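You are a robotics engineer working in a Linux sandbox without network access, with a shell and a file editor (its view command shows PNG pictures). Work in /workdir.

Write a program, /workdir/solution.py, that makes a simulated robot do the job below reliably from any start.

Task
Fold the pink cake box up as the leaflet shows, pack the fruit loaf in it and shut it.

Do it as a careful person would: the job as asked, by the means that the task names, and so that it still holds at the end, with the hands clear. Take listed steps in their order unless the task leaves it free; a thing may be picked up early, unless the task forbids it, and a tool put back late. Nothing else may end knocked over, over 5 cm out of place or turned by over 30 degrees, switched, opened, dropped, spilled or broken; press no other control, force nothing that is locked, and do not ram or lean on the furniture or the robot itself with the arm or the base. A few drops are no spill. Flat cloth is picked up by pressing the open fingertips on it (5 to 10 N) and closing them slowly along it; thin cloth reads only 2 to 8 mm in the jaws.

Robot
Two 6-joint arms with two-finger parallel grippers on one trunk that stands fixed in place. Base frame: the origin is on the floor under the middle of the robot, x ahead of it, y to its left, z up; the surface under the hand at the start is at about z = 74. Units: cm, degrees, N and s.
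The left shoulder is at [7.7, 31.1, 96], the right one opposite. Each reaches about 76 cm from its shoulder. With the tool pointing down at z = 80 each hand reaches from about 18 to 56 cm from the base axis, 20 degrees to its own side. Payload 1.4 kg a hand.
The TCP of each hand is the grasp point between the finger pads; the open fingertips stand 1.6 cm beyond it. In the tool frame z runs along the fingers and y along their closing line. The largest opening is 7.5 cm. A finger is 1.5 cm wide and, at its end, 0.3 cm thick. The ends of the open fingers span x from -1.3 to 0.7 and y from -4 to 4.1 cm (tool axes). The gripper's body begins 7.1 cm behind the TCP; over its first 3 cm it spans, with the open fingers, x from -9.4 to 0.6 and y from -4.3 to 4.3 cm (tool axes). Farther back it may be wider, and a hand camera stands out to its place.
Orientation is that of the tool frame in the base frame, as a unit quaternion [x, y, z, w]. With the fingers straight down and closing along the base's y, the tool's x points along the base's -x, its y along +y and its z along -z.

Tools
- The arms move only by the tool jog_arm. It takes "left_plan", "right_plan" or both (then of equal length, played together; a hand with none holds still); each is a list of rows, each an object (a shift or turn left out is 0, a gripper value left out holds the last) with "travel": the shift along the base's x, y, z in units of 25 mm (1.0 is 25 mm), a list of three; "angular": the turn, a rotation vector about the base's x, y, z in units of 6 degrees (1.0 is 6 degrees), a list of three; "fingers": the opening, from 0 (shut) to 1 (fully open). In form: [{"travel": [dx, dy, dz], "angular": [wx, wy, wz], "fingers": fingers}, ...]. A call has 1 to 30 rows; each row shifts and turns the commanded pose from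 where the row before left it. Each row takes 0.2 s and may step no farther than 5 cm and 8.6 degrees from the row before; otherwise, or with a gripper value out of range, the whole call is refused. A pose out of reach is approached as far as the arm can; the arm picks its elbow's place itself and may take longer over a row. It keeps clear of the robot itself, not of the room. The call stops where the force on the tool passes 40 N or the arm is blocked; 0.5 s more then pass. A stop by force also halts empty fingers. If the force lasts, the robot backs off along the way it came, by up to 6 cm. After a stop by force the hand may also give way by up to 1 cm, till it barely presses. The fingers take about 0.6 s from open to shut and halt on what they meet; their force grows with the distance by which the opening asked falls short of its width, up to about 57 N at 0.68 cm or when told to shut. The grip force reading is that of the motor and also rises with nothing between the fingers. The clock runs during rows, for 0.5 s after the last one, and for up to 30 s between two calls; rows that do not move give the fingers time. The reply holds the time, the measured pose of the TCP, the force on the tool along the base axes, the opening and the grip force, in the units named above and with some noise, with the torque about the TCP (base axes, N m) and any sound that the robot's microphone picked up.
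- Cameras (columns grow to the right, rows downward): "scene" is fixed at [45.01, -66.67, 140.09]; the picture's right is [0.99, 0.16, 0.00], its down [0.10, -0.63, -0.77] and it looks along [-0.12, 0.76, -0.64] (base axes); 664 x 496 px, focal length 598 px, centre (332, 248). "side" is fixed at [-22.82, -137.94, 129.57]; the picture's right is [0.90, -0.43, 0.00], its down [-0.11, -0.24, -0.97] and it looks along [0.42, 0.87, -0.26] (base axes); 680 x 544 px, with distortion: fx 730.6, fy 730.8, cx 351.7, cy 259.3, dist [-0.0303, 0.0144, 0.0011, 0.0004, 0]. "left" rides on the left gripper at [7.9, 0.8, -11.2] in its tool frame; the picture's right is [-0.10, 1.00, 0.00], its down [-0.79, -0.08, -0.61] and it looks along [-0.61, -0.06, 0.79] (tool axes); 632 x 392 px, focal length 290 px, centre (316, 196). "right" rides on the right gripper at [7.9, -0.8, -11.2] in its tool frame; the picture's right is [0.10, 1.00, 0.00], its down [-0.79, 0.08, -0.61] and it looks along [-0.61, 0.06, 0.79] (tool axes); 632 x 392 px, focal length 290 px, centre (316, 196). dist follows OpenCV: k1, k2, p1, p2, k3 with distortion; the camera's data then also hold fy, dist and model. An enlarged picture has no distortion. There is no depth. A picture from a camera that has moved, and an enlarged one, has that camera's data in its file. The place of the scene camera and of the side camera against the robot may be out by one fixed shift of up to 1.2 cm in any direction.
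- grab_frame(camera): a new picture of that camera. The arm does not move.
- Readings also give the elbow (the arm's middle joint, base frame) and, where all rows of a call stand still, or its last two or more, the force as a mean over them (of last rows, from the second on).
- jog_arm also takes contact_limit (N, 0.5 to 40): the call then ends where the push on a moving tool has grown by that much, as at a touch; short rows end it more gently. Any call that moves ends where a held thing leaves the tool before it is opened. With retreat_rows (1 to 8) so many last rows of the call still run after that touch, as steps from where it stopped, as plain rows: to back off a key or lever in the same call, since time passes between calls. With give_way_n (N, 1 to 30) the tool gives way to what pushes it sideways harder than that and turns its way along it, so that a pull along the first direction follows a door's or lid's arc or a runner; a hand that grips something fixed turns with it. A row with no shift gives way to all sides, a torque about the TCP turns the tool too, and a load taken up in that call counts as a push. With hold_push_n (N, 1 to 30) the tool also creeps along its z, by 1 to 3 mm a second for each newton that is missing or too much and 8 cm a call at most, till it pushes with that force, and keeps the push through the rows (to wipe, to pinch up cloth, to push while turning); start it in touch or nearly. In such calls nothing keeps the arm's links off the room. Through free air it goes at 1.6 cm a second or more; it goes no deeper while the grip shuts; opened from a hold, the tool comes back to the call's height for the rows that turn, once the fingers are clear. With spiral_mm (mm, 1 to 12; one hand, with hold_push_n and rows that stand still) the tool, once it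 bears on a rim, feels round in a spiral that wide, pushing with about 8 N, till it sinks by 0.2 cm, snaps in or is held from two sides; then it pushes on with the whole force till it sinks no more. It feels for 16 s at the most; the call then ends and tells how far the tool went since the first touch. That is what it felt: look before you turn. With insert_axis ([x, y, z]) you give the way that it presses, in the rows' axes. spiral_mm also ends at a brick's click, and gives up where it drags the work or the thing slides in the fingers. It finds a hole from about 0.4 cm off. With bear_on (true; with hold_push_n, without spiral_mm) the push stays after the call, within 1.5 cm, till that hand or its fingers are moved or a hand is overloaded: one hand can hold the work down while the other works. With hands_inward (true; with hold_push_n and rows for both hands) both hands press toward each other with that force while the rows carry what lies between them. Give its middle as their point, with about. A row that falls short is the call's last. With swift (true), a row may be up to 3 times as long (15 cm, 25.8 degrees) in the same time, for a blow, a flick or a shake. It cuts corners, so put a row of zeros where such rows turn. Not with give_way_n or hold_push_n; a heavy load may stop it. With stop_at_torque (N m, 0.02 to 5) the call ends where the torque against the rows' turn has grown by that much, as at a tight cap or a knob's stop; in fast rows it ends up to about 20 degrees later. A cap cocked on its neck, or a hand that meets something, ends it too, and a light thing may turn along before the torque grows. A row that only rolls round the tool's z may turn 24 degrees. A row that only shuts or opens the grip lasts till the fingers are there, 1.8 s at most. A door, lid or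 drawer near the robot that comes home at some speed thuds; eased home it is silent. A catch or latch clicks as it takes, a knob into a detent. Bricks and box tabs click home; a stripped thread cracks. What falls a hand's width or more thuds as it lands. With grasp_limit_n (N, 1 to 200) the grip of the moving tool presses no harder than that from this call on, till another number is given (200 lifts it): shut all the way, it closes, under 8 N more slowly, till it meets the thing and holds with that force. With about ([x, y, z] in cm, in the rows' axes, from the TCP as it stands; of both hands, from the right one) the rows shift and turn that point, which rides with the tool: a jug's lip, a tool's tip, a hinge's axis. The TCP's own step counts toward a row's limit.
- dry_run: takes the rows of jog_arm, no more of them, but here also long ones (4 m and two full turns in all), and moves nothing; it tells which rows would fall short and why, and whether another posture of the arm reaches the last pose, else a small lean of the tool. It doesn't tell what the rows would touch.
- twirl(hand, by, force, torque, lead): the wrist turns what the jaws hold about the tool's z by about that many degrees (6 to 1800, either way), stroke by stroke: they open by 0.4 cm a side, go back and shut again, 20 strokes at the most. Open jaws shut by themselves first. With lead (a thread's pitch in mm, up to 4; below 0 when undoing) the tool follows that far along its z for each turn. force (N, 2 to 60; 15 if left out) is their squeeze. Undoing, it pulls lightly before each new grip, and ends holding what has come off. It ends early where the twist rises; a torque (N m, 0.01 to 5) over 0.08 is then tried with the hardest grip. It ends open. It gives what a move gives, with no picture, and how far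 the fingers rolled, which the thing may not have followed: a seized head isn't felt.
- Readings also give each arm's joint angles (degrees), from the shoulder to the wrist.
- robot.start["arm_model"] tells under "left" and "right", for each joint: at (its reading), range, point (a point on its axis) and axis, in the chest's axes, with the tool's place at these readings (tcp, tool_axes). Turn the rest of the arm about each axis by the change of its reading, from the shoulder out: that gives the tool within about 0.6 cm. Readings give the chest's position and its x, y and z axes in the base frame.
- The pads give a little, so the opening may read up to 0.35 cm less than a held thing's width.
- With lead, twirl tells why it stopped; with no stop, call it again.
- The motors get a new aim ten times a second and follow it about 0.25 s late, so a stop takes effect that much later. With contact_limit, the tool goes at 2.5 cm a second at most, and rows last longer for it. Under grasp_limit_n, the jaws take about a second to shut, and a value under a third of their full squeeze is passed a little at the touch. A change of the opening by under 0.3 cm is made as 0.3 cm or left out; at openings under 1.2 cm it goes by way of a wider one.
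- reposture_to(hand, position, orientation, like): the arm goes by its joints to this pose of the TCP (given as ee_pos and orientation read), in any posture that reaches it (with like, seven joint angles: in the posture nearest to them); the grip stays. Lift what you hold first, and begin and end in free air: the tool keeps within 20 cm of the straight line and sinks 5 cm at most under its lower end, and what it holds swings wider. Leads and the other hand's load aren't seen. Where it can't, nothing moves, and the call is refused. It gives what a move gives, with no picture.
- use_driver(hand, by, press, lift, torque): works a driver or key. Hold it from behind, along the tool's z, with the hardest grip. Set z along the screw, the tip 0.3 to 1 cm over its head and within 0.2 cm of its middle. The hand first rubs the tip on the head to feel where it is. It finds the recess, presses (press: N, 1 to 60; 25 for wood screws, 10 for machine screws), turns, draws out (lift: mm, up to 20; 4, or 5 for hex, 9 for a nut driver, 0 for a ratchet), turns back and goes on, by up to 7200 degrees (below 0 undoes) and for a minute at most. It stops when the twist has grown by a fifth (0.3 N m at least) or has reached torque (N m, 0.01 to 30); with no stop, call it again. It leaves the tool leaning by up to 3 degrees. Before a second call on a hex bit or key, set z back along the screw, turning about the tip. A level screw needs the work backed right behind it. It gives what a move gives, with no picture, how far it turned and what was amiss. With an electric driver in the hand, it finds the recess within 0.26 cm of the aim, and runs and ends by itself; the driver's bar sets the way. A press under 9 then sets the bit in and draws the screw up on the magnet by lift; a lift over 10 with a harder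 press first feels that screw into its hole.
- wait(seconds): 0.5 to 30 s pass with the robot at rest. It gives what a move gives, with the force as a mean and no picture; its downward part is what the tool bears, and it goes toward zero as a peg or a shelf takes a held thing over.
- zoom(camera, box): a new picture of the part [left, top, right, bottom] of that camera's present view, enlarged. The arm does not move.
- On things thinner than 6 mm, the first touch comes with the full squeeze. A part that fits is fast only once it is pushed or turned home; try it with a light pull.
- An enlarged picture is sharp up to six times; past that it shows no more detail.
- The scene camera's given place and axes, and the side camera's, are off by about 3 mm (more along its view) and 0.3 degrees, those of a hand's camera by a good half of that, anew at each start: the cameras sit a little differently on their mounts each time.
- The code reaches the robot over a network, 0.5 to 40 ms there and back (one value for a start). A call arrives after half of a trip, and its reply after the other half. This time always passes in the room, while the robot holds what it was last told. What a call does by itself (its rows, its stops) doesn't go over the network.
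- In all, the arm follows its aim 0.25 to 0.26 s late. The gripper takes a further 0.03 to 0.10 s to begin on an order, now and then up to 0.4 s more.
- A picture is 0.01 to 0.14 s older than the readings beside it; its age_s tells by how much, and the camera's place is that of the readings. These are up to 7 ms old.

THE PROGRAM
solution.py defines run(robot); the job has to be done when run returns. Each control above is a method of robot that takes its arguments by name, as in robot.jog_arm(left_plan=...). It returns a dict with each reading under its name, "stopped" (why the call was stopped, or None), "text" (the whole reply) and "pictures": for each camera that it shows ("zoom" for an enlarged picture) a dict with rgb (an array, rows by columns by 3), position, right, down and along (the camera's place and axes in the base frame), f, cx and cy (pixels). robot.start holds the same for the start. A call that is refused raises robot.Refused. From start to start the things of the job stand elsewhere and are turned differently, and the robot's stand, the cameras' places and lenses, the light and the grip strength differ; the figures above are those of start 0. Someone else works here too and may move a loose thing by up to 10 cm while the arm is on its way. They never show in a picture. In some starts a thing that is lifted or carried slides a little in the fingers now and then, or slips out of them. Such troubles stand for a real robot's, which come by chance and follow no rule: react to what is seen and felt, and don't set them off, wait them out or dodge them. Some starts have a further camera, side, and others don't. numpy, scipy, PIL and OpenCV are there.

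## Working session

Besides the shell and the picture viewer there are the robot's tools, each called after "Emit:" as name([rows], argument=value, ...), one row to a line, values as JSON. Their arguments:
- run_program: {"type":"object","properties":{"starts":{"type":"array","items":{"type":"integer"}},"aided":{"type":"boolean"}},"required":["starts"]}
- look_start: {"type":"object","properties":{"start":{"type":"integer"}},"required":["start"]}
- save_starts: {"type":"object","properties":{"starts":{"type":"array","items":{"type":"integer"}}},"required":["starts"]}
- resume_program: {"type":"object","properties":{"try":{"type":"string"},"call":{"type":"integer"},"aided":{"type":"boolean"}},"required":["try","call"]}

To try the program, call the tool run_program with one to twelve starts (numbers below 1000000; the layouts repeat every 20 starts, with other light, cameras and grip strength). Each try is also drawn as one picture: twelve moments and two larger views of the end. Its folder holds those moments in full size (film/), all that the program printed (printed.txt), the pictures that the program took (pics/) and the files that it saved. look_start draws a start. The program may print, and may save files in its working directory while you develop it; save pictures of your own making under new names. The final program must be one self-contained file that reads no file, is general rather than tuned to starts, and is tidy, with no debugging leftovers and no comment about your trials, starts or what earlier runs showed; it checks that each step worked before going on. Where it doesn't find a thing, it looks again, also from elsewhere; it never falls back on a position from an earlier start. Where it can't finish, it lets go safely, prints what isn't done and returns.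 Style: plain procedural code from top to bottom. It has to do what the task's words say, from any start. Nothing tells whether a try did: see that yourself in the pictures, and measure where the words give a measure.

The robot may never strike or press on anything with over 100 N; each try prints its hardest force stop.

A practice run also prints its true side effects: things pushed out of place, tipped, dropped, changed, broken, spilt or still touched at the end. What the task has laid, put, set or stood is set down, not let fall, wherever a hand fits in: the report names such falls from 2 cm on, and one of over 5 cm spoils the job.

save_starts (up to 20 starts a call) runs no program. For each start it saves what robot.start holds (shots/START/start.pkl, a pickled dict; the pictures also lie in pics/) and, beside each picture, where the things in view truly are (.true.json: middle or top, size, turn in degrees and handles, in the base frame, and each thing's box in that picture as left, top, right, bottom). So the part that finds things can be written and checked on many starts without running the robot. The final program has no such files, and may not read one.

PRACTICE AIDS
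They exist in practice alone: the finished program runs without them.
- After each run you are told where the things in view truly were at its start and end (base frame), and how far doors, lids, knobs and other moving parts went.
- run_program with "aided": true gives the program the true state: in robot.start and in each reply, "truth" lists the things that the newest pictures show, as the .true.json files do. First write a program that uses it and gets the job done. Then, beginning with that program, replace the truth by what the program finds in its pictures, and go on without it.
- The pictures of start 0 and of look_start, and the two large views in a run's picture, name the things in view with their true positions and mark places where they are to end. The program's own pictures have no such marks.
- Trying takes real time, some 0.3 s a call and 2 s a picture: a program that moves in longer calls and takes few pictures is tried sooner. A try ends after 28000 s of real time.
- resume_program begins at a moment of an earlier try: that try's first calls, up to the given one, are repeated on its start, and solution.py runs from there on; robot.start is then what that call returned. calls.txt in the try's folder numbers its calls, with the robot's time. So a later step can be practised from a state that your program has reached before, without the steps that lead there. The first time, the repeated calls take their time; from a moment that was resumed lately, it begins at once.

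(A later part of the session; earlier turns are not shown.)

```bash
cd /workdir; cat src/task.py
```

```text
# ---------------------------------------------------------------- folding

DOWN = np.array([0.0, 0.0, -1.0])


def other(hand):
    return HANDS[hand == 'left']


def sided(s, point, facing, lean=0.0, toward=0.0, **options):
    """hand_at for the box's right side (s = 1), or its mirror image for the left (s = -1)."""
    if s < 0:
        point, facing, toward = np.array(point, float) * [-1, 1, 1], 180 - facing, 180 - toward
    return hand_at(point, facing, lean, toward, **options)


def pad(T, width, outward):
    """The inner face of that fingertip which lies in the given direction."""
    return TIP + [0, np.sign(T[:3, 1] @ outward) * width / 2, 0]


def cos(deg):
    return np.cos(np.radians(deg))


def sin(deg):
    return np.sin(np.radians(deg))


def press(hand, T, force=22.0):
    """Holds the card down with the shut fingertips."""
    move({hand: raised(T, 0.6)}, 6, free=True)
    move({hand: [T, T]}, 3, push={hand: [0 * DOWN, force * DOWN]})


def let_go(hand, dz=3.0):
    T = S['aim'][hand]
    move({hand: [T, raised(T, dz)]}, 8)
    loosen((0.3, 1))


def lift_edge(hand, E, length, facing, width=4.0, force=17.0, lean=12.0):
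    """Breaks a flat panel's crease: a pad bears on its cut edge and carries it up, while the other hand holds the card down.
    The frame E lies on the crease, its x along the panel. The hand starts over the table beyond the edge."""
    out, holder = E[:3, 0], other(hand)
    ref = pad(hand_at([0, 0, 0], facing, frame=E), width, out)
    held = S['push'][holder]

    def at(x, z):
        return hand_at([x, 0, z], facing, lean, 0, ref, E)
    move({hand: [at(length + 0.65, 0)] * 2}, 3, push={hand: [0 * DOWN, 4 * DOWN]}, ref=ref)
    say('down', hand)
    move({hand: at(length, 0), holder: S['aim'][holder]}, 1, push={hand: 3 * DOWN - force * out, holder: held + force / 2.2 * out}, ref=ref)
    say('in', hand, holder)
    path, forces = [], []
    for a in np.linspace(0, 66, 12)[1:]:
        along, normal = cos(a) * out - sin(a) * DOWN, -sin(a) * out - cos(a) * DOWN
        path.append(at(length * cos(a) + 0.1 * sin(a), CARD / 2 + length * sin(a) - 0.1 * cos(a)))
        forces.append(-np.interp(a, [24, 66], [force, 9]) * along + 3 * min(1, a / 14) * normal)
    move({hand: path}, 3, push={hand: forces}, ref=ref)
    say('up', hand)
    move({hand: at(length, length), holder: S['aim'][holder]}, push={holder: held}, ref=ref)
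    say('off', hand)


def edge_start(E, length, facing, width=4.0, lean=12.0, z=2.0):
    return hand_at([length + 0.65, 0, z], facing, lean, 0, pad(hand_at([0, 0, 0], facing, frame=E), width, E[:3, 0]), E)


def crease_frame(x, y, azimuth):
    return box() @ pose(turn([0, 0, 1], azimuth), [x, y, 0])


def wrap(deg):
    return (deg + 180) % 360 - 180


def over(x, y, z, facing=180.0, lean=0.0, toward=0.0):
    """hand_at in the base frame."""
    return hand_at([x, y, z], facing, lean, toward, frame=pose(p=[0, 0, TABLE + CARD / 2]))


def slide(tracks, force=13.0):
    """Presses shut fingertips on the card and drags it: {hand: points on the table}."""
    travel({h: over(*t[0], 2) for h, t in tracks.items()}, 5, width={h: 0 for h in tracks})
    move({h: [over(*t[0], CARD)] * 2 for h, t in tracks.items()}, 3, push={h: [0 * DOWN, force * DOWN] for h in tracks})
    paths, pushes = {}, {}
    for h, t in tracks.items():
        d = np.diff(t, axis=0)
        pull = np.c_[0.56 * d / np.maximum(np.linalg.norm(d, axis=1), 0.05)[:, None], -np.ones(len(d))] * force
        paths[h], pushes[h] = [over(*p, CARD) for p in t], np.vstack([pull[0], pull])
    move(paths, 7, push=pushes)
    move({h: [S['aim'][h], S['aim'][h], raised(S['aim'][h], 4)] for h in tracks}, 8, push={h: [force / 2 * DOWN, 0 * DOWN, 0 * DOWN] for h in tracks})


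def place_blank(goal):
    """Drags the flat blank to where both hands can work on it, turning it well away from the things around."""
    middle = np.array([0, 3.0, 0])
    for _ in range(10):
        here, yaw = apply(box(), middle)[:2], S['x'][2]
        spin = wrap(goal[2] - yaw)
        there = np.array([38.0, 2.0]) if abs(spin) > 35 else apply(box_frame(*goal), middle)[:2]
        if abs(spin) < 3 and np.linalg.norm(there - here) < 1:
            return
        if here[1] > 9:
            spin, there = 0.0, np.array([38.0, 2.0])
            start = box()[:2, 3]
            travel({'right': over(32, -26, 14)})
            slide({'left': np.linspace(start, start + (there - here) / 0.9, 5)})
        else:
            spin = np.clip(spin, -50, 50)
            lead = np.radians(spin / 0.8)
            centre = box()[:2, 3]
            steps = np.linspace(0, 1, 7)[:, None]
            arm = lambda s: (centre - here) @ [1, 1j] + s * 10.5j * np.exp(-0.5j * lead)
            tracks = {h: here + steps * (there - here) / 0.85 + (arm(s) * np.exp(1j * lead * steps)).view(float)
                      for h, s in zip(HANDS, (1, -1))}
            slide(tracks)
        S['x'][:3] = *(there - turn([0, 0, 1], yaw + spin)[:2, :2] @ middle[:2]), yaw + spin
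        loosen((0.3 + 0.12 * np.linalg.norm(there - here), 2 + 0.2 * abs(spin) + 0.4 * np.linalg.norm(there - here)))
        travel({'left': over(box()[0, 3], box()[1, 3] + 12, 16), 'right': over(box()[0, 3], box()[1, 3] - 12, 16)})
        look('left', 'right', reaches=(70, 50, 35, 25, 15, 8, 5, 3, 3)); sync('slid')
    raise Failed('the blank does not come to the working place')


def survey(tag, y=-4.0):
    travel({'right': sided(1, [12, y, 14], -85), 'left': sided(-1, [12, y, 14], -85)})
    views = look('left', 'right', reaches=(25, 15, 8, 5, 3, 3))
    sync(tag)
    if tag == 'front':
        for v in views: keep(tag, v, True)


def fold_side(s):
    name, hand = ('sideR', 'right') if s > 0 else ('sideL', 'left')
    holder = other(hand)
    spot = lambda z: sided(s, [-4, -1, z], -90, 12, 180)
    crease = lambda: crease_frame(7.65 * s, -2, 90 - 90 * s)
    travel({holder: spot(7), hand: edge_start(crease(), 5.3, -90 * s, z=7)}, 8, width={holder: 0, hand: 4})
    look('left', 'right'); sync('hover')
    move({holder: spot(2), hand: edge_start(crease(), 5.3, -90 * s)}, 8, free=True)
    press(holder, spot(0.25))
    lift_edge(hand, crease(), 5.3, -90 * s)
    at = lambda x, z: sided(s, [x, -2.5, z], -90, 40, 0)
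    move({hand: [edge_start(crease(), 6.5, -90 * s, z=4.7), at(15, 4), at(14.5, 0.8)]}, width={hand: [4, 0, 0]}, free=True)
    move({hand: at(11.5, 0.8)}, 5)
    arc = [at(7.65 + 4 * cos(a), CARD / 2 + 4 * sin(a)) for a in np.linspace(20, 158, 11)]
    move({hand: arc}, 7)
    expect(6, **{name: 140}); say('over', hand)
    wait(20)
    move({hand: arc[:4:-1] + [at(10.5, 6.5)]}, 8)
    expect(8, **{name: 84})
    let_go(holder, 6)
    say(name)
    survey(name)


def fold_ear(s, t):
    """Takes an ear by its top and turns it in, past square, as it springs back."""
    name, hand = ('f' if t < 0 else 'b') + ('earR' if s > 0 else 'earL'), 'right' if s > 0 else 'left'
    holder = other(hand)

    def at(a, z=3.4, place=None):
        place = a if place is None else place
        return sided(s, [7.65 - 3.7 * sin(place), t * (4.82 + 3.7 * cos(place)), z], -t * (90 - a), 25, -t * (90 - a))
    first, last = next(a for a in range(30, 70, 3) if all(posture(hand, at(a - 3, z, p)) is not None for z, p in ((8, 0), (3.4, a)))), 150
    spot = lambda z: sided(s, [-3.9, 6.8, z], -112, 13, 175)
    travel({holder: spot(7), hand: at(first, 7.5, 0)}, 8, width={holder: 0, hand: 7.5})
    say('above %d' % first, hand)
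    look('left', 'right'); sync('ear')
    move({holder: spot(2), hand: at(first, 7, 0)}, 8, free=True)
    press(holder, spot(0.25), 16)
    move({hand: at(first, place=0)}, 6, free=True)
    say('round', hand)
    move({hand: at(first)}, 3, width={hand: 1.5})
    grip(4, **{hand: 0})
    expect(4, **{name: first, 'side' + name[-1]: 90}); say('gripped', hand)
    move({hand: [at(a) for a in np.linspace(first, last, 11)[1:]]}, 5)
    expect(4, **{name: last}); say('turned', hand)
    pass
    wait(8)
    move({hand: [at(a) for a in np.linspace(last, 90, 6)[1:]]}, 6)
    grip(**{hand: 2})
    expect(6, **{name: 88})
    move({hand: at(90, 8)}, 8)
    let_go(holder, 6)
    say(name)
    survey(name)


def carry_box(hand, point, facing, stops):
    """Takes the box by the top of a wall and slides it through poses (x, y, yaw) on the table."""
    at = lambda z: hand_at([*point, z], facing)
    travel({hand: at(8), other(hand): over(30, 22 if hand == 'right' else -22, 14)}, 9, width={hand: 3})
    look(hand); sync('carry')
    move({hand: [at(7.5), at(3.8)]}, 6, free=True)
    grip(4, **{hand: 0})
    say('held', hand)
    hold = np.linalg.inv(box()) @ S['aim'][hand]
    stops = np.vstack([S['x'][:3], stops])
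    move({hand: [box_frame(*p) @ hold for a, b in zip(stops, stops[1:]) for p in np.linspace(a, b, 5)[1:]]}, 8, free=True)
    settle(hand)
    S['x'][:3] = stops[-1]
    loosen((0.6, 3))
    grip(**{hand: 3})
    move({hand: at(9)}, 8, free=True)
    say('carried', hand)


def fold_front():
    hand, holder, X = 'right', 'left', -2.6
    spot = lambda z: hand_at([X, 0, z], 180, 20, 100)
    crease = lambda: crease_frame(-4.1, -11.13, -90)
    travel({holder: spot(7), hand: edge_start(crease(), 5.42, -90, z=7)}, 8, width={holder: 0, hand: 4})
    say('above', hand)
    look('left', 'right'); sync('front')
    move({holder: spot(2), hand: edge_start(crease(), 5.42, -90)}, 8, free=True)
    press(holder, spot(0.25), 25)
    lift_edge(hand, crease(), 5.42, -90, force=20)

    def at(f, a, r, width=0.0):
        return hand_at([X, -5.15 - 5.75 * cos(f) - r * cos(a), 0.14 + 5.75 * sin(f) + r * sin(a)], 180, 90 - max(a, 58), -90, TIP - [0, width / 2, 0])
    move({hand: [at(0, 30, 9, 4), at(0, 4, 7.5, 4)]}, 8, free=True)
    move({hand: [at(0, 8, 4.2, 4), at(0, 30, 3.6, 4), at(0, 55, 3.3, 3), at(0, 68, 3.2, 1), at(0, 68, 3.2)]}, 4, width={hand: [4, 4, 3, 1, 0]},
         push={hand: 2 * box()[:3, 1]})
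    grip(3, **{hand: 0})
    expect(4, inner=40, top=30); say('gripped', hand)
    move({hand: [at(f, 68, 3.2) for f in np.linspace(0, 72, 7)[1:]]}, 5)
    expect(4, front=72, inner=0, top=0); say('raised', hand); snap('raised', 'side', 'right')
    wait(3)
    move({hand: at(40, 58, 3.2)}, 5)
    grip(**{hand: 3})
    move({hand: [at(40, 58, 7.5), pusher(-18, 8), pusher(-17, 4)]}, width={hand: [3, 0, 0]}, free=True)
    expect(4, front=35, inner=15); say('released', hand); snap('released', 'side', 'right')
    checkpoint('lifted')
    roll_front()


def pusher(y, z, width=0.0, lean=40.0):
    """The pose in which the inner fingertip is at this place before the front wall, the hand leaning outward."""
    return hand_at([-2.6, y, z], 180, lean, -90, TIP + [0, width / 2, 0])


def roll_front():
    hand, holder = 'right', 'left'
    let_go(holder, 1.5)
    spot = lambda z: hand_at([-3, 2.9, z], 180, 35, 95)
    move({holder: spot(1.5)}, 6, free=True)
    press(holder, spot(0.25), 18)
    move({hand: [pusher(-5.15 - r * cos(a), r * sin(a)) for a, r in ((28, 7.8), (50, 7.6), (70, 7.5), (91, 7.5))]}, 6)
    expect(4, front=90, inner=0); say('upright', hand); snap('upright', 'side', 'right')

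    def roll(a, top, r, lean, force):
        y = -5.15 + 0.68 * sin(top) + r * sin(a) - 0.14 * cos(a)
        z = 5.44 + 0.68 * cos(top) + r * cos(a) + 0.14 * sin(a)
        width = (y + 5.3) / cos(lean) + np.interp(a, [90, 135], [1, 0])
        move({hand: pusher(y, z, width, lean)}, 2, width={hand: width}, slips=3,
             push={hand: force * box()[:3, :3] @ [0, max(0, cos(a)), -sin(a)]})
        expect(4, top=top, inner=a - top); say('roll%d' % a, hand)
    for step in ((35, 15, 1.5, 40, 9), (60, 38, 1.5, 35, 11), (90, 65, 1.6, 22, 11)):
        roll(*step)
    snap('level', 'side', 'right')
    checkpoint('level')
    let_go(holder, 1)
    move({holder: [hand_at([-3, 7, 7], 180, 33, 95), hand_at([-3, 16, 10], 180)]}, free=True)
    for step in ((105, 80, 1.7, 14, 11), (120, 88, 1.9, 8, 10), (135, 88, 2.5, 4, 8), (150, 88, 3.2, 0, 8), (150, 88, 4.3, 0, 5), (155, 88, 5.3, 0, 5)):
        roll(*step)
    move({hand: pusher(-3.3, 0.3, 3.0, 0)}, 2, width={hand: 3.0}, push={hand: 6 * DOWN}, slips=3)
    say('low', hand)
    checkpoint('low')
    lock_front()


def on_wall(z):
    return hand_at([-2.6, -4.75, z], 180)


def lock_front():
    """Squeezes the double wall, then presses on its top, till both tabs have clicked into their slots."""
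    hand = 'right'
    for _ in range(4):
        move({hand: on_wall(1.3)}, 2, width={hand: 2.0}, slips=3)
        for width in (1.0, 0, 3):
            grip(5, **{hand: width}, slips=3)
            say('w%s' % width, hand)
        expect(3, front=90, top=80, inner=100, sideL=89, sideR=89, fearL=90, fearR=90)
        loosen((0.5, 2))
        move({hand: [on_wall(7.5), on_wall(7.5)]}, 6, width={hand: [3, 0]}, free=True, slips=3)
        look('right'); sync('wall')
        press(hand, on_wall(5.7), 20)
        say('pressed', hand)
        move({hand: [on_wall(5.7), on_wall(7.5), on_wall(7.5)]}, 8, width={hand: [0, 0, 3]})
        if S['clicks'] >= 2:
            expect(2, top=88, inner=92)
            return
        move({hand: on_wall(0.3)}, 6, free=True)
    raise Failed('the tabs do not click into their slots')


def hold_front(z=3.4):
    travel({'right': on_wall(7.5)}, 7.5, width={'right': 3})
    move({'right': on_wall(z)}, 6, free=True)
    settle('right')
    grip(4, right=0)
    say('held', 'right')


def slide_held(stops):
    hand = 'right'
    hold = np.linalg.inv(box()) @ S['aim'][hand]
    stops = np.vstack([S['x'][:3], stops])
    move({hand: [box_frame(*p) @ hold for a, b in zip(stops, stops[1:]) for p in np.linspace(a, b, 5)[1:]]}, 8, free=True)
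    settle(hand)
    S['x'][:3] = stops[-1]
    loosen((0.4, 2))


def push_ear(s, last):
    """Pushes a back ear round with the left fingertips, well past square."""
    name, path, push = 'bearR' if s > 0 else 'bearL', [], []
    for a in np.linspace(-25, last, 10):
        along, normal = np.array([-sin(a), cos(a)]), np.array([cos(a), sin(a)])
        p = np.array([7.65, 4.82]) + np.interp(a, [0, 150], [4.3, 3.2]) * along + [1.5, 0.5] * normal
        path.append(hand_at([s * p[0], p[1], 3.8], 180, 52, 100))
        push.append(box()[:3, :2] @ (-normal * [s, 1]) * 3.5 * (a > 0))
    travel({'left': path[0]}, 7.5, width={'left': 0})
    move({'left': path}, 6, push={'left': push})
    say('over', 'left')
    wait(8)
    move({'left': path[:2:-1]}, 8)
    expect(6, **{name: 90})
    say(name)


def tilted(deg):
    return box() @ hinge([0, -5.29, -CARD / 2], [1, 0, 0], deg)

def raise_back():
    hold = np.linalg.inv(box()) @ S['aim']['right']
    def behind(tilt, a, r):
        p = apply(np.linalg.inv(box()) @ tilted(tilt), [-1, 5.15 + r * cos(a), r * sin(a)])
        return hand_at(p, 180, 55, 100)
    travel({'left': raised(hand_at([-1, 27, 4], 180, 55, 100), 4)}, 9, width={'left': 0})
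    say('ready')
    move({'right': [tilted(t) @ hold for t in (0, 10, 20, 30, 38)]}, 8, free=True)
    say('tilted', 'right'); snap('tilted','side')
    steps = [(38, -22, 19), (38, -8, 16), (28, 14, 16), (14, 36, 15.5), (0, 60, 14), (0, 75, 11), (0, 88, 9), (0, 97, 9)]
    for k, (t, a, r) in enumerate(steps):
        move({'right': tilted(t) @ hold, 'left': behind(t, a, r)}, 8)
        expect(3, back=max(0, min(a - 4, 90)))
        say('step%d' % k, 'left', 'right')
    snap('up','side')
    wait(8)
    move({'left': [behind(0, 70, 11), behind(0, 40, 15), behind(0, 25, 20)]}, 8)
    expect(5, back=52)
    say('back')


def wing_pose(s, angles, pitch, r=3.3, y=16.3):
    F = panel_frames(box(), angles)['wingR' if s > 0 else 'wingL']
    return hand_at([r, 0, CARD / 2], 180, pitch, 0, frame=F @ pose(np.array([[s, 0, 0], [0, 0, -s], [0, 1, 0]], float).T, [7.22 * s, y, 0]))

def fold_wing(s, last=158):
    name = 'wingR' if s > 0 else 'wingL'
    now = dict(back=angle('back'), lid=angle('lid'))
    work = dict(back=43, lid=2)
    first = 12
    travel({'left': wing_pose(s, {**now, name: first}, 5, y=23)}, 20, width={'left': 5})
    say('before', 'left'); snap('before', 'left')
    move({'left': wing_pose(s, {**now, name: first}, 5)}, 6, free=True)
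    say('round', 'left')
    grip(4, left=0, slips=2)
    expect(3, **{name: first}); say('gripped', 'left')
    move({'left': [wing_pose(s, {**work, name: a}, 5) for a in np.linspace(first, last, 14)[1:]]}, 6)
    expect(3, **{name: last}, **work); say('rolled', 'left'); snap('rolled', 'side')
    wait(8)
    move({'left': [wing_pose(s, {**work, name: a}, 5) for a in np.linspace(last, 92, 6)[1:]]}, 6)
    grip(3, left=3)
    move({'left': wing_pose(s, {**work, name: 92}, 5, y=24)}, 8, free=True)
    expect(5, **{name: 92}, **now); say(name, 'left')


def flap_pose(angles, r=1.3):
    F = panel_frames(box(), angles)['flap']
    return hand_at([-1, 0, r + CARD / 2], 180, 12, 180, frame=F @ pose(turn([1, 0, 0], -90), [0, 19.8, 0]))

def leave_front():
    grip(right=3)
    move({'right': [on_wall(8), hand_at([-2.6, -17, 12], 180)]}, 12, free=True)

def fold_flap(last=108):
    now = dict(back=angle('back'), lid=angle('lid'))
    travel({'left': flap_pose({**now, 'flap': 8}, 6.5)}, 18, width={'left': 4})
    say('before', 'left'); snap('before', 'left')
    move({'left': flap_pose({**now, 'flap': 8})}, 6, free=True)
    grip(4, left=0, slips=2)
    say('gripped', 'left')
    leave_front()
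    path = [flap_pose(dict(back=b, flap=a)) for b, a in np.linspace((now['back'], 8), (24, last), 10)[1:]]
    move({'left': path}, 6)
    expect(3, flap=last, back=24); say('rolled', 'left'); snap('rolled', 'side')
    wait(8)
    move({'left': [flap_pose(dict(back=b, flap=a)) for b, a in np.linspace((24, last), (now['back'], 0.6 * last), 5)[1:]]}, 6)
    grip(3, left=3)
    move({'left': flap_pose({**now, 'flap': 0.6 * last}, 7)}, 8, free=True)
    expect(5, flap=0.6 * last, **now); loosen((1, 3)); say('flap', 'left')
```

```bash
cd /workdir; cat src/exp2.py src/loaf.py src/find.py src/dev.py tools/dbg.py mk.sh mm.sh sh.sh
```

```text
def lid_pose(lid, s, angle, width):
    """The left hand with its outer fingertip on the lid, s from the hinge, and at an angle to the lid.
    The lid's own angle is reckoned from lying flat open."""
    F = panel_frames(box(), dict(back=min(lid, 90), lid=max(lid - 90, 0)))['lid']
    return hand_at([-0.8, 10.46 + s, 0], 180, 90 + angle, 90, TIP + [0, width / 2, 0], F)

def pinch(lid, flap, s, r):
    along, across = 9.34 - s + r * cos(flap) + 0.14, r * sin(flap) + 0.14
    width = np.hypot(along, across)
    return lid_pose(lid, s, np.degrees(np.arctan2(along, across)), width), width

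def shut_lid():
    L = angle('back') + angle('lid')
    travel({'left': lid_pose(L - 5, 12, 3, 7)}, 14, width={'left': 7})
    say('before', 'left'); snap('before', 'left')
    hold_front()
    move({'left': [lid_pose(L - 5, 6.7, 3, 7), lid_pose(60, 6.7, 25, 7), lid_pose(72, 6.7, 42, 7)]}, 8, free=True)
    expect(3, back=70); say('raised', 'left')
    force = box()[:3, :3] @ [0, -1.5, -5]
    for k, (lid, flap, s, r) in enumerate(((80, 68, 6.7, 3.6), (100, 80, 6.1, 3.4), (120, 95, 5.6, 3.3), (135, 108, 5.4, 3.2), (148, 114, 5.3, 3.2), (159, 114, 5.3, 3.0))):
        T, width = pinch(lid, flap, s, r)
        move({'left': T}, 4, width={'left': width}, push={'left': force}, slips=3)
        expect(3, back=min(lid, 90), lid=max(lid - 90, 0), flap=flap); say('pinch%d' % lid, 'left'); snap('p%d' % lid, 'side')
        if k == 0:
            leave_front()
            say('left alone', 'left')
    move({'left': lid_pose(161, 5.3, 71, 7.5)}, 4, width={'left': 7.5}, push={'left': 7 * DOWN}, slips=3)
    expect(3, lid=71, flap=100); say('opened', 'left'); snap('opened', 'side')
    move({'left': [lid_pose(170, 5.3, 80, 7.5), lid_pose(181, 5.3, 91, 7.5)]}, 3, push={'left': 14 * DOWN}, slips=3)
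    expect(3, lid=90, flap=90); say('down', 'left'); snap('down', 'side')
    wait(8)
    let_go('left', 5)
    say('shut', 'left'); snap('shut', 'side')

def main(robot):
    if MOCK:
        expect(1,sideR=89,sideL=89,fearR=90,fearL=90,front=90,top=90,inner=90,bearL=90,bearR=90,back=43,wingL=92,wingR=92,flap=62); travel({'left':hand_at([3, 21, 20], 170, 25, 120),'right':over(36,-15,12)})
    else:
        restore(robot,'/workdir/runs/054_start17/cp_flap.pkl')
        pack_loaf()
        checkpoint('packed')
    shut_lid()


# ---------------------------------------------------------------- the loaf

PARK = (50.0, -25.0, 180.0)


def swing(hand, x, y):
    """The azimuth from the hand's shoulder to a place."""
    foot = S['arm'][hand]['point'][0]
    return np.degrees(np.arctan2(y - foot[1], x - foot[0]))


def at_loaf(x, y, facing, z):
    """The right hand's pose with its pads across the middle of a loaf."""
    return over(x + 0.6 * cos(facing), y + 0.6 * sin(facing), z, facing)


def take_loaf(near):
    """Goes over the loaf, looking till it lies still between the open fingers, and grips it lightly."""
    x, y, yaw = near
    for _ in range(8):
        natural = swing('right', x, y) + 180
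        facing = natural + (yaw - natural + 90) % 180 - 90
        travel({'right': at_loaf(x, y, facing, 8)}, 9, width={'right': 7.5})
        settle('right')
        view = grab('right')
        seen = see_loaf(view)
        print('loaf', seen, [(t['centre'], t['yaw']) for t in S['robot'].grab_frame(camera='right')['truth'] if t['name'] == 'fruit loaf']); keep('loaf', view)
        moved = np.hypot(seen[0] - x, seen[1] - y) + abs((seen[2] - yaw + 90) % 180 - 90) / 10
        x, y, yaw = seen[:3]
        if moved < 1.5 and seen[3] < 2.5:
            break
    facing += (yaw - facing + 90) % 180 - 90
    move({'right': [at_loaf(x, y, facing, 5), at_loaf(x, y, facing, 0.8)]}, 6, free=True)
    settle('right')
    grip(9, right=0, grasp_limit_n=3.5)
    say('loaf held', 'right'); print(S['reading']['right_gripper_force'])


def park_loaf(near):
    take_loaf(near)
    move({'right': [raised(S['aim']['right'], 1.2), at_loaf(*PARK, 2.0), at_loaf(*PARK, 0.9)]}, 8, free=True)
    say('parked', 'right')
    grip(4, right=7.5, grasp_limit_n=200)
    move({'right': at_loaf(*PARK, 8)}, 10, free=True)


def pack_loaf():
    take_loaf(PARK)
    spot = lambda z: hand_at([-0.6, 0.2, z], 180)
    move({'right': [raised(S['aim']['right'], 7), spot(7.8)]}, 10, free=True)
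    settle('right')
    say('loaf over', 'right'); snap('over', 'side', 'right')
    move({'right': spot(1.2)}, 5, free=True)
    say('loaf down', 'right')
    grip(4, right=5.7, grasp_limit_n=200)
    say('loaf free', 'right')
    move({'right': spot(9)}, 6, free=True)
    say('loaf in', 'right'); snap('in', 'side', 'right')


# ---------------------------------------------------------------- finding the loaf and the blank

def on_plane(view, pixels, z):
    """Where the rays through pixels meet the level z."""
    pic, C = view['pic'], view['C']
    rays = np.c_[(np.asarray(pixels, float) + 0.5 - [pic['cx'], pic['cy']]) / pic['f'], np.ones(len(pixels))] @ C[:3, :3].T
    return C[:3, 3] + rays * ((z - C[2, 3]) / np.minimum(rays[:, 2], -0.05))[:, None]


def see_loaf(view):
    """The loaf's top in a view as (x, y, yaw, how far its outline is from a whole loaf's), or None."""
    mask = cv2.morphologyEx(view['crust'].astype(np.uint8), cv2.MORPH_OPEN, np.ones((3, 3), np.uint8))
    mask = cv2.morphologyEx(mask, cv2.MORPH_CLOSE, np.ones((9, 9), np.uint8))
    best = None
    for contour in cv2.findContours(mask, cv2.RETR_EXTERNAL, cv2.CHAIN_APPROX_NONE)[0]:
        P = on_plane(view, contour[:, 0], TABLE + 2.65)[:, :2].astype(np.float32)
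        (x, y), (a, b), yaw = cv2.minAreaRect(P)
        if a < b:
            a, b, yaw = b, a, yaw + 90
        misfit = abs(a - 10.9) + 2 * abs(b - 5.1)
        if a * b > 8 and a < 16 and b < 9 and 12 < x < 70 and abs(y) < 50 and (best is None or misfit < best[3]):
            best = x, y, yaw, misfit
    return best


# ---- dev helpers
import pickle, time
np.set_printoptions(precision=2, suppress=True, linewidth=200)
NAMES={'front wall':'front','wall top':'top','inner wall':'inner','back wall':'back','lid':'lid','lid flap':'flap','right side':'sideR','left side':'sideL','right lid wing':'wingR','left lid wing':'wingL','right front ear':'fearR','left front ear':'fearL','right back ear':'bearR','left back ear':'bearL'}
def true_angles(r=None):
    r=r or S['reading']
    return {NAMES[t['name'][14:]]:t['now'] for t in r.get('truth',[]) if t['name'][14:] in NAMES}
def true_box(r=None):
    r=r or S['reading']
    for t in r.get('truth',[]):
        if t['name']=='pink cake box': return t
def say(tag,*hands):
    r=S['reading']; b=true_box()
    s='%s t%.0f '%(tag,r['clock'])+' '.join('%s %.0f'%(k,v) for k,v in sorted(true_angles().items()) if abs(v)>0.7)
    if b: s+=' | box %s %s tilt %s'%(b['centre'],b['yaw'],b['tilt'])
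    for t in r.get('truth',[]):
        if t['name']=='fruit loaf' and 'loaf' in tag: s+=' | loaf %s %s tilt %s'%(t['centre'],t['yaw'],t['tilt'])
    for h in hands:
        A=S['aim'][h];T=tool(h)
        s+=' | %s tip %s off %s rot %.1f F %s w %.2f'%(h[0],tip(h),(apply(T,TIP)-apply(A,TIP))@box()[:3,:3],np.linalg.norm(rotvec(T[:3,:3]@A[:3,:3].T)),np.array(r[h+'_force'])@box()[:3,:3],r[h+'_width'])
    print(s)
SN=[0]
def snap(tag,*names,radius=15):
    for n in names:
        v=grab(n,box()[:3,3]+[0,0,3],radius); keep(tag+'_'+n,v)
def keep(tag,v,overlay=False):
    SN[0]+=1
    im=draw(v,box(),dict(zip(CREASES,S['x'][3:17])),1) if overlay else v['pic']['rgb']
    cv2.imwrite('s%02d_%s.jpg'%(SN[0],tag),im[:,:,::-1])
def dump(name='state.pkl'):
    pickle.dump({k:v for k,v in S.items() if k!='robot'},open(name,'wb'))
def begin(robot):
    start_estimate(); start_motion(robot)
    for h in HANDS: calibrate_mount(h,robot.start['pictures'][h])
    B=truth_box(robot.start['truth']); S['x'][:3]=B[0,3],B[1,3],np.degrees(np.arctan2(B[1,0],B[0,0]))
    S['P'][:3,:3]=np.diag([0.05,0.05,0.1])**2
    vs=[view_of(h,robot.start['pictures'][h]) for h in HANDS]
    S['x'],S['P']=fit(vs,S['x'],(40,30,20,12,8,5,3,3))
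    for h in HANDS: S['aim'][h]=tool(h)
LOG=[]
class Counted:
    def __init__(s,robot,n=0): s._r=robot; s.n=n; s.start=robot.start; s.Refused=robot.Refused
    def __getattr__(s,k):
        f=getattr(s._r,k)
        def g(**kw):
            s.n+=1
            r=f(**kw)
            for l in r['text'].split('\n'):
                if k in('jog_arm','wait') and not l.startswith(('left_','right_','clock','chest','left joints','right joints','truth','[','{',' ')): print('  NOTE',s.n,l[:160])
            return r
        return g
_send=send
def send(commands,widths,*a,**o):
    if a: print('  slip stop')
    q0={h:joints(h) for h in commands}; c0=dict(S['command'])
    _send(commands,widths,*a,**o)
    for h in commands: LOG.append(dict(h=h,q0=q0[h],c0=c0[h],cmds=np.array(commands[h]),goal=S['goal'][h].copy(),way=S['way'][h].copy(),run=S['run'][h].copy(),q=joints(h),F=S['reading'][h+'_force'],M=S['reading'][h+'_torque'],tag=S.get('tag')))
def checkpoint(name):
    S['calls']=S['robot'].n; S['start']=S['robot'].start
    dump('cp_%s.pkl'%name); print('CHECKPOINT',name,'call',S['calls'])
def restore(robot,path):
    S.update(pickle.load(open(path,'rb'))); robot.n=S['calls']; robot.start=S['start']; S['robot']=robot
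def run(robot):
    import contextlib
    with open('log.txt','w') as f, contextlib.redirect_stdout(f):
        try: main(Counted(robot))
        except Exception:
            import traceback; print(traceback.format_exc()[-900:])
    pickle.dump(LOG,open('moves.pkl','wb'))
MOCK=False
def sync(tag,force=True):
    b=true_box(); t=true_angles()
    s='  est %s: box %s'%(tag,S['x'][:3]-[b['centre'][0],b['centre'][1],b['yaw']] if b else None)
    sd=np.sqrt(np.diag(S['P']))
    s+=' '+' '.join('%s %.0f/%.0f'%(k,angle(k),v) for k,v in sorted(t.items()) if abs(angle(k)-v)>2.5)
    print(s)
    if force: expect(2,**{k:v for k,v in t.items() if abs(angle(k)-v)>4})
def draw(view,B,angles,scale=1.5):
    im=cv2.resize(view['pic']['rgb'],None,fx=scale,fy=scale,interpolation=cv2.INTER_CUBIC)
    hid=cv2.resize(view['hidden'].astype(np.uint8),im.shape[1::-1])>0
    im[hid,2]=np.minimum(im[hid,2].astype(int)+50,255)
    R,t,ok=match_outline(view,panel_frames(B,angles),3)
    for r,o in zip(R,ok):
        cv2.circle(im,tuple(np.round(((r[4:6]+0.5)*scale-0.5)*4).astype(int)),5,(0,255,0) if o else (0,80,255),-1,cv2.LINE_AA,2)
    return im
def truth_box(things):
    T={t['name']:t for t in things}
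    b=T['pink cake box']; a=np.radians(b['yaw'])
    K={'back wall':(0,7.81),'front wall':(0,-7.81),'inner wall':(0,-13.77),'lid':(0,15.12),'lid flap':(0,21.95),'left side':(-10.31,0),'right side':(10.31,0),'left back ear':(-10.3,7.76),'right back ear':(10.3,7.76),'left front ear':(-10.3,-7.76),'right front ear':(10.3,-7.76),'left lid wing':(-9,15.35),'right lid wing':(9,15.35),'wall top':(0,-10.8)}
    P=[(0,0)];Q=[b['centre'][:2]]
    for k,v in K.items():
        if 'pink cake box '+k in T: P.append(v);Q.append(T['pink cake box '+k]['centre'][:2])
    P=np.array(P)@[1,1j];Q=np.array(Q)@[1,1j]
    a=np.angle(((Q-Q.mean())*np.conj(P-P.mean())).sum()); c=Q.mean()-np.exp(1j*a)*P.mean()
    return box_frame(c.real,c.imag,np.degrees(a))
#!/bin/bash
cd /workdir; cat src/kin.py src/model.py src/see.py src/est.py src/find.py src/move.py src/dev.py tools/dbg.py src/task.py src/loaf.py ${1:-src/exp2.py} > solution.py; python3 -m py_compile solution.py
#!/bin/bash
cd /workdir; python3 tools/m.py "$@" | sed -E 's/r[fu][-+]1\/(front|top|inner|fearL) -?[0-9.]+,? ?//g' | cut -c1-200
#!/bin/bash
# short log: sh.sh 'names to drop' cols scale
cd /workdir; W=400 ./show.sh ${2:-4} ${3:-0.7} | sed -E "s/(${1:-zzz}) -?[0-9]+ //g; s/ +/ /g; s/\[ /[/g" | cut -c1-${W:-250}
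```

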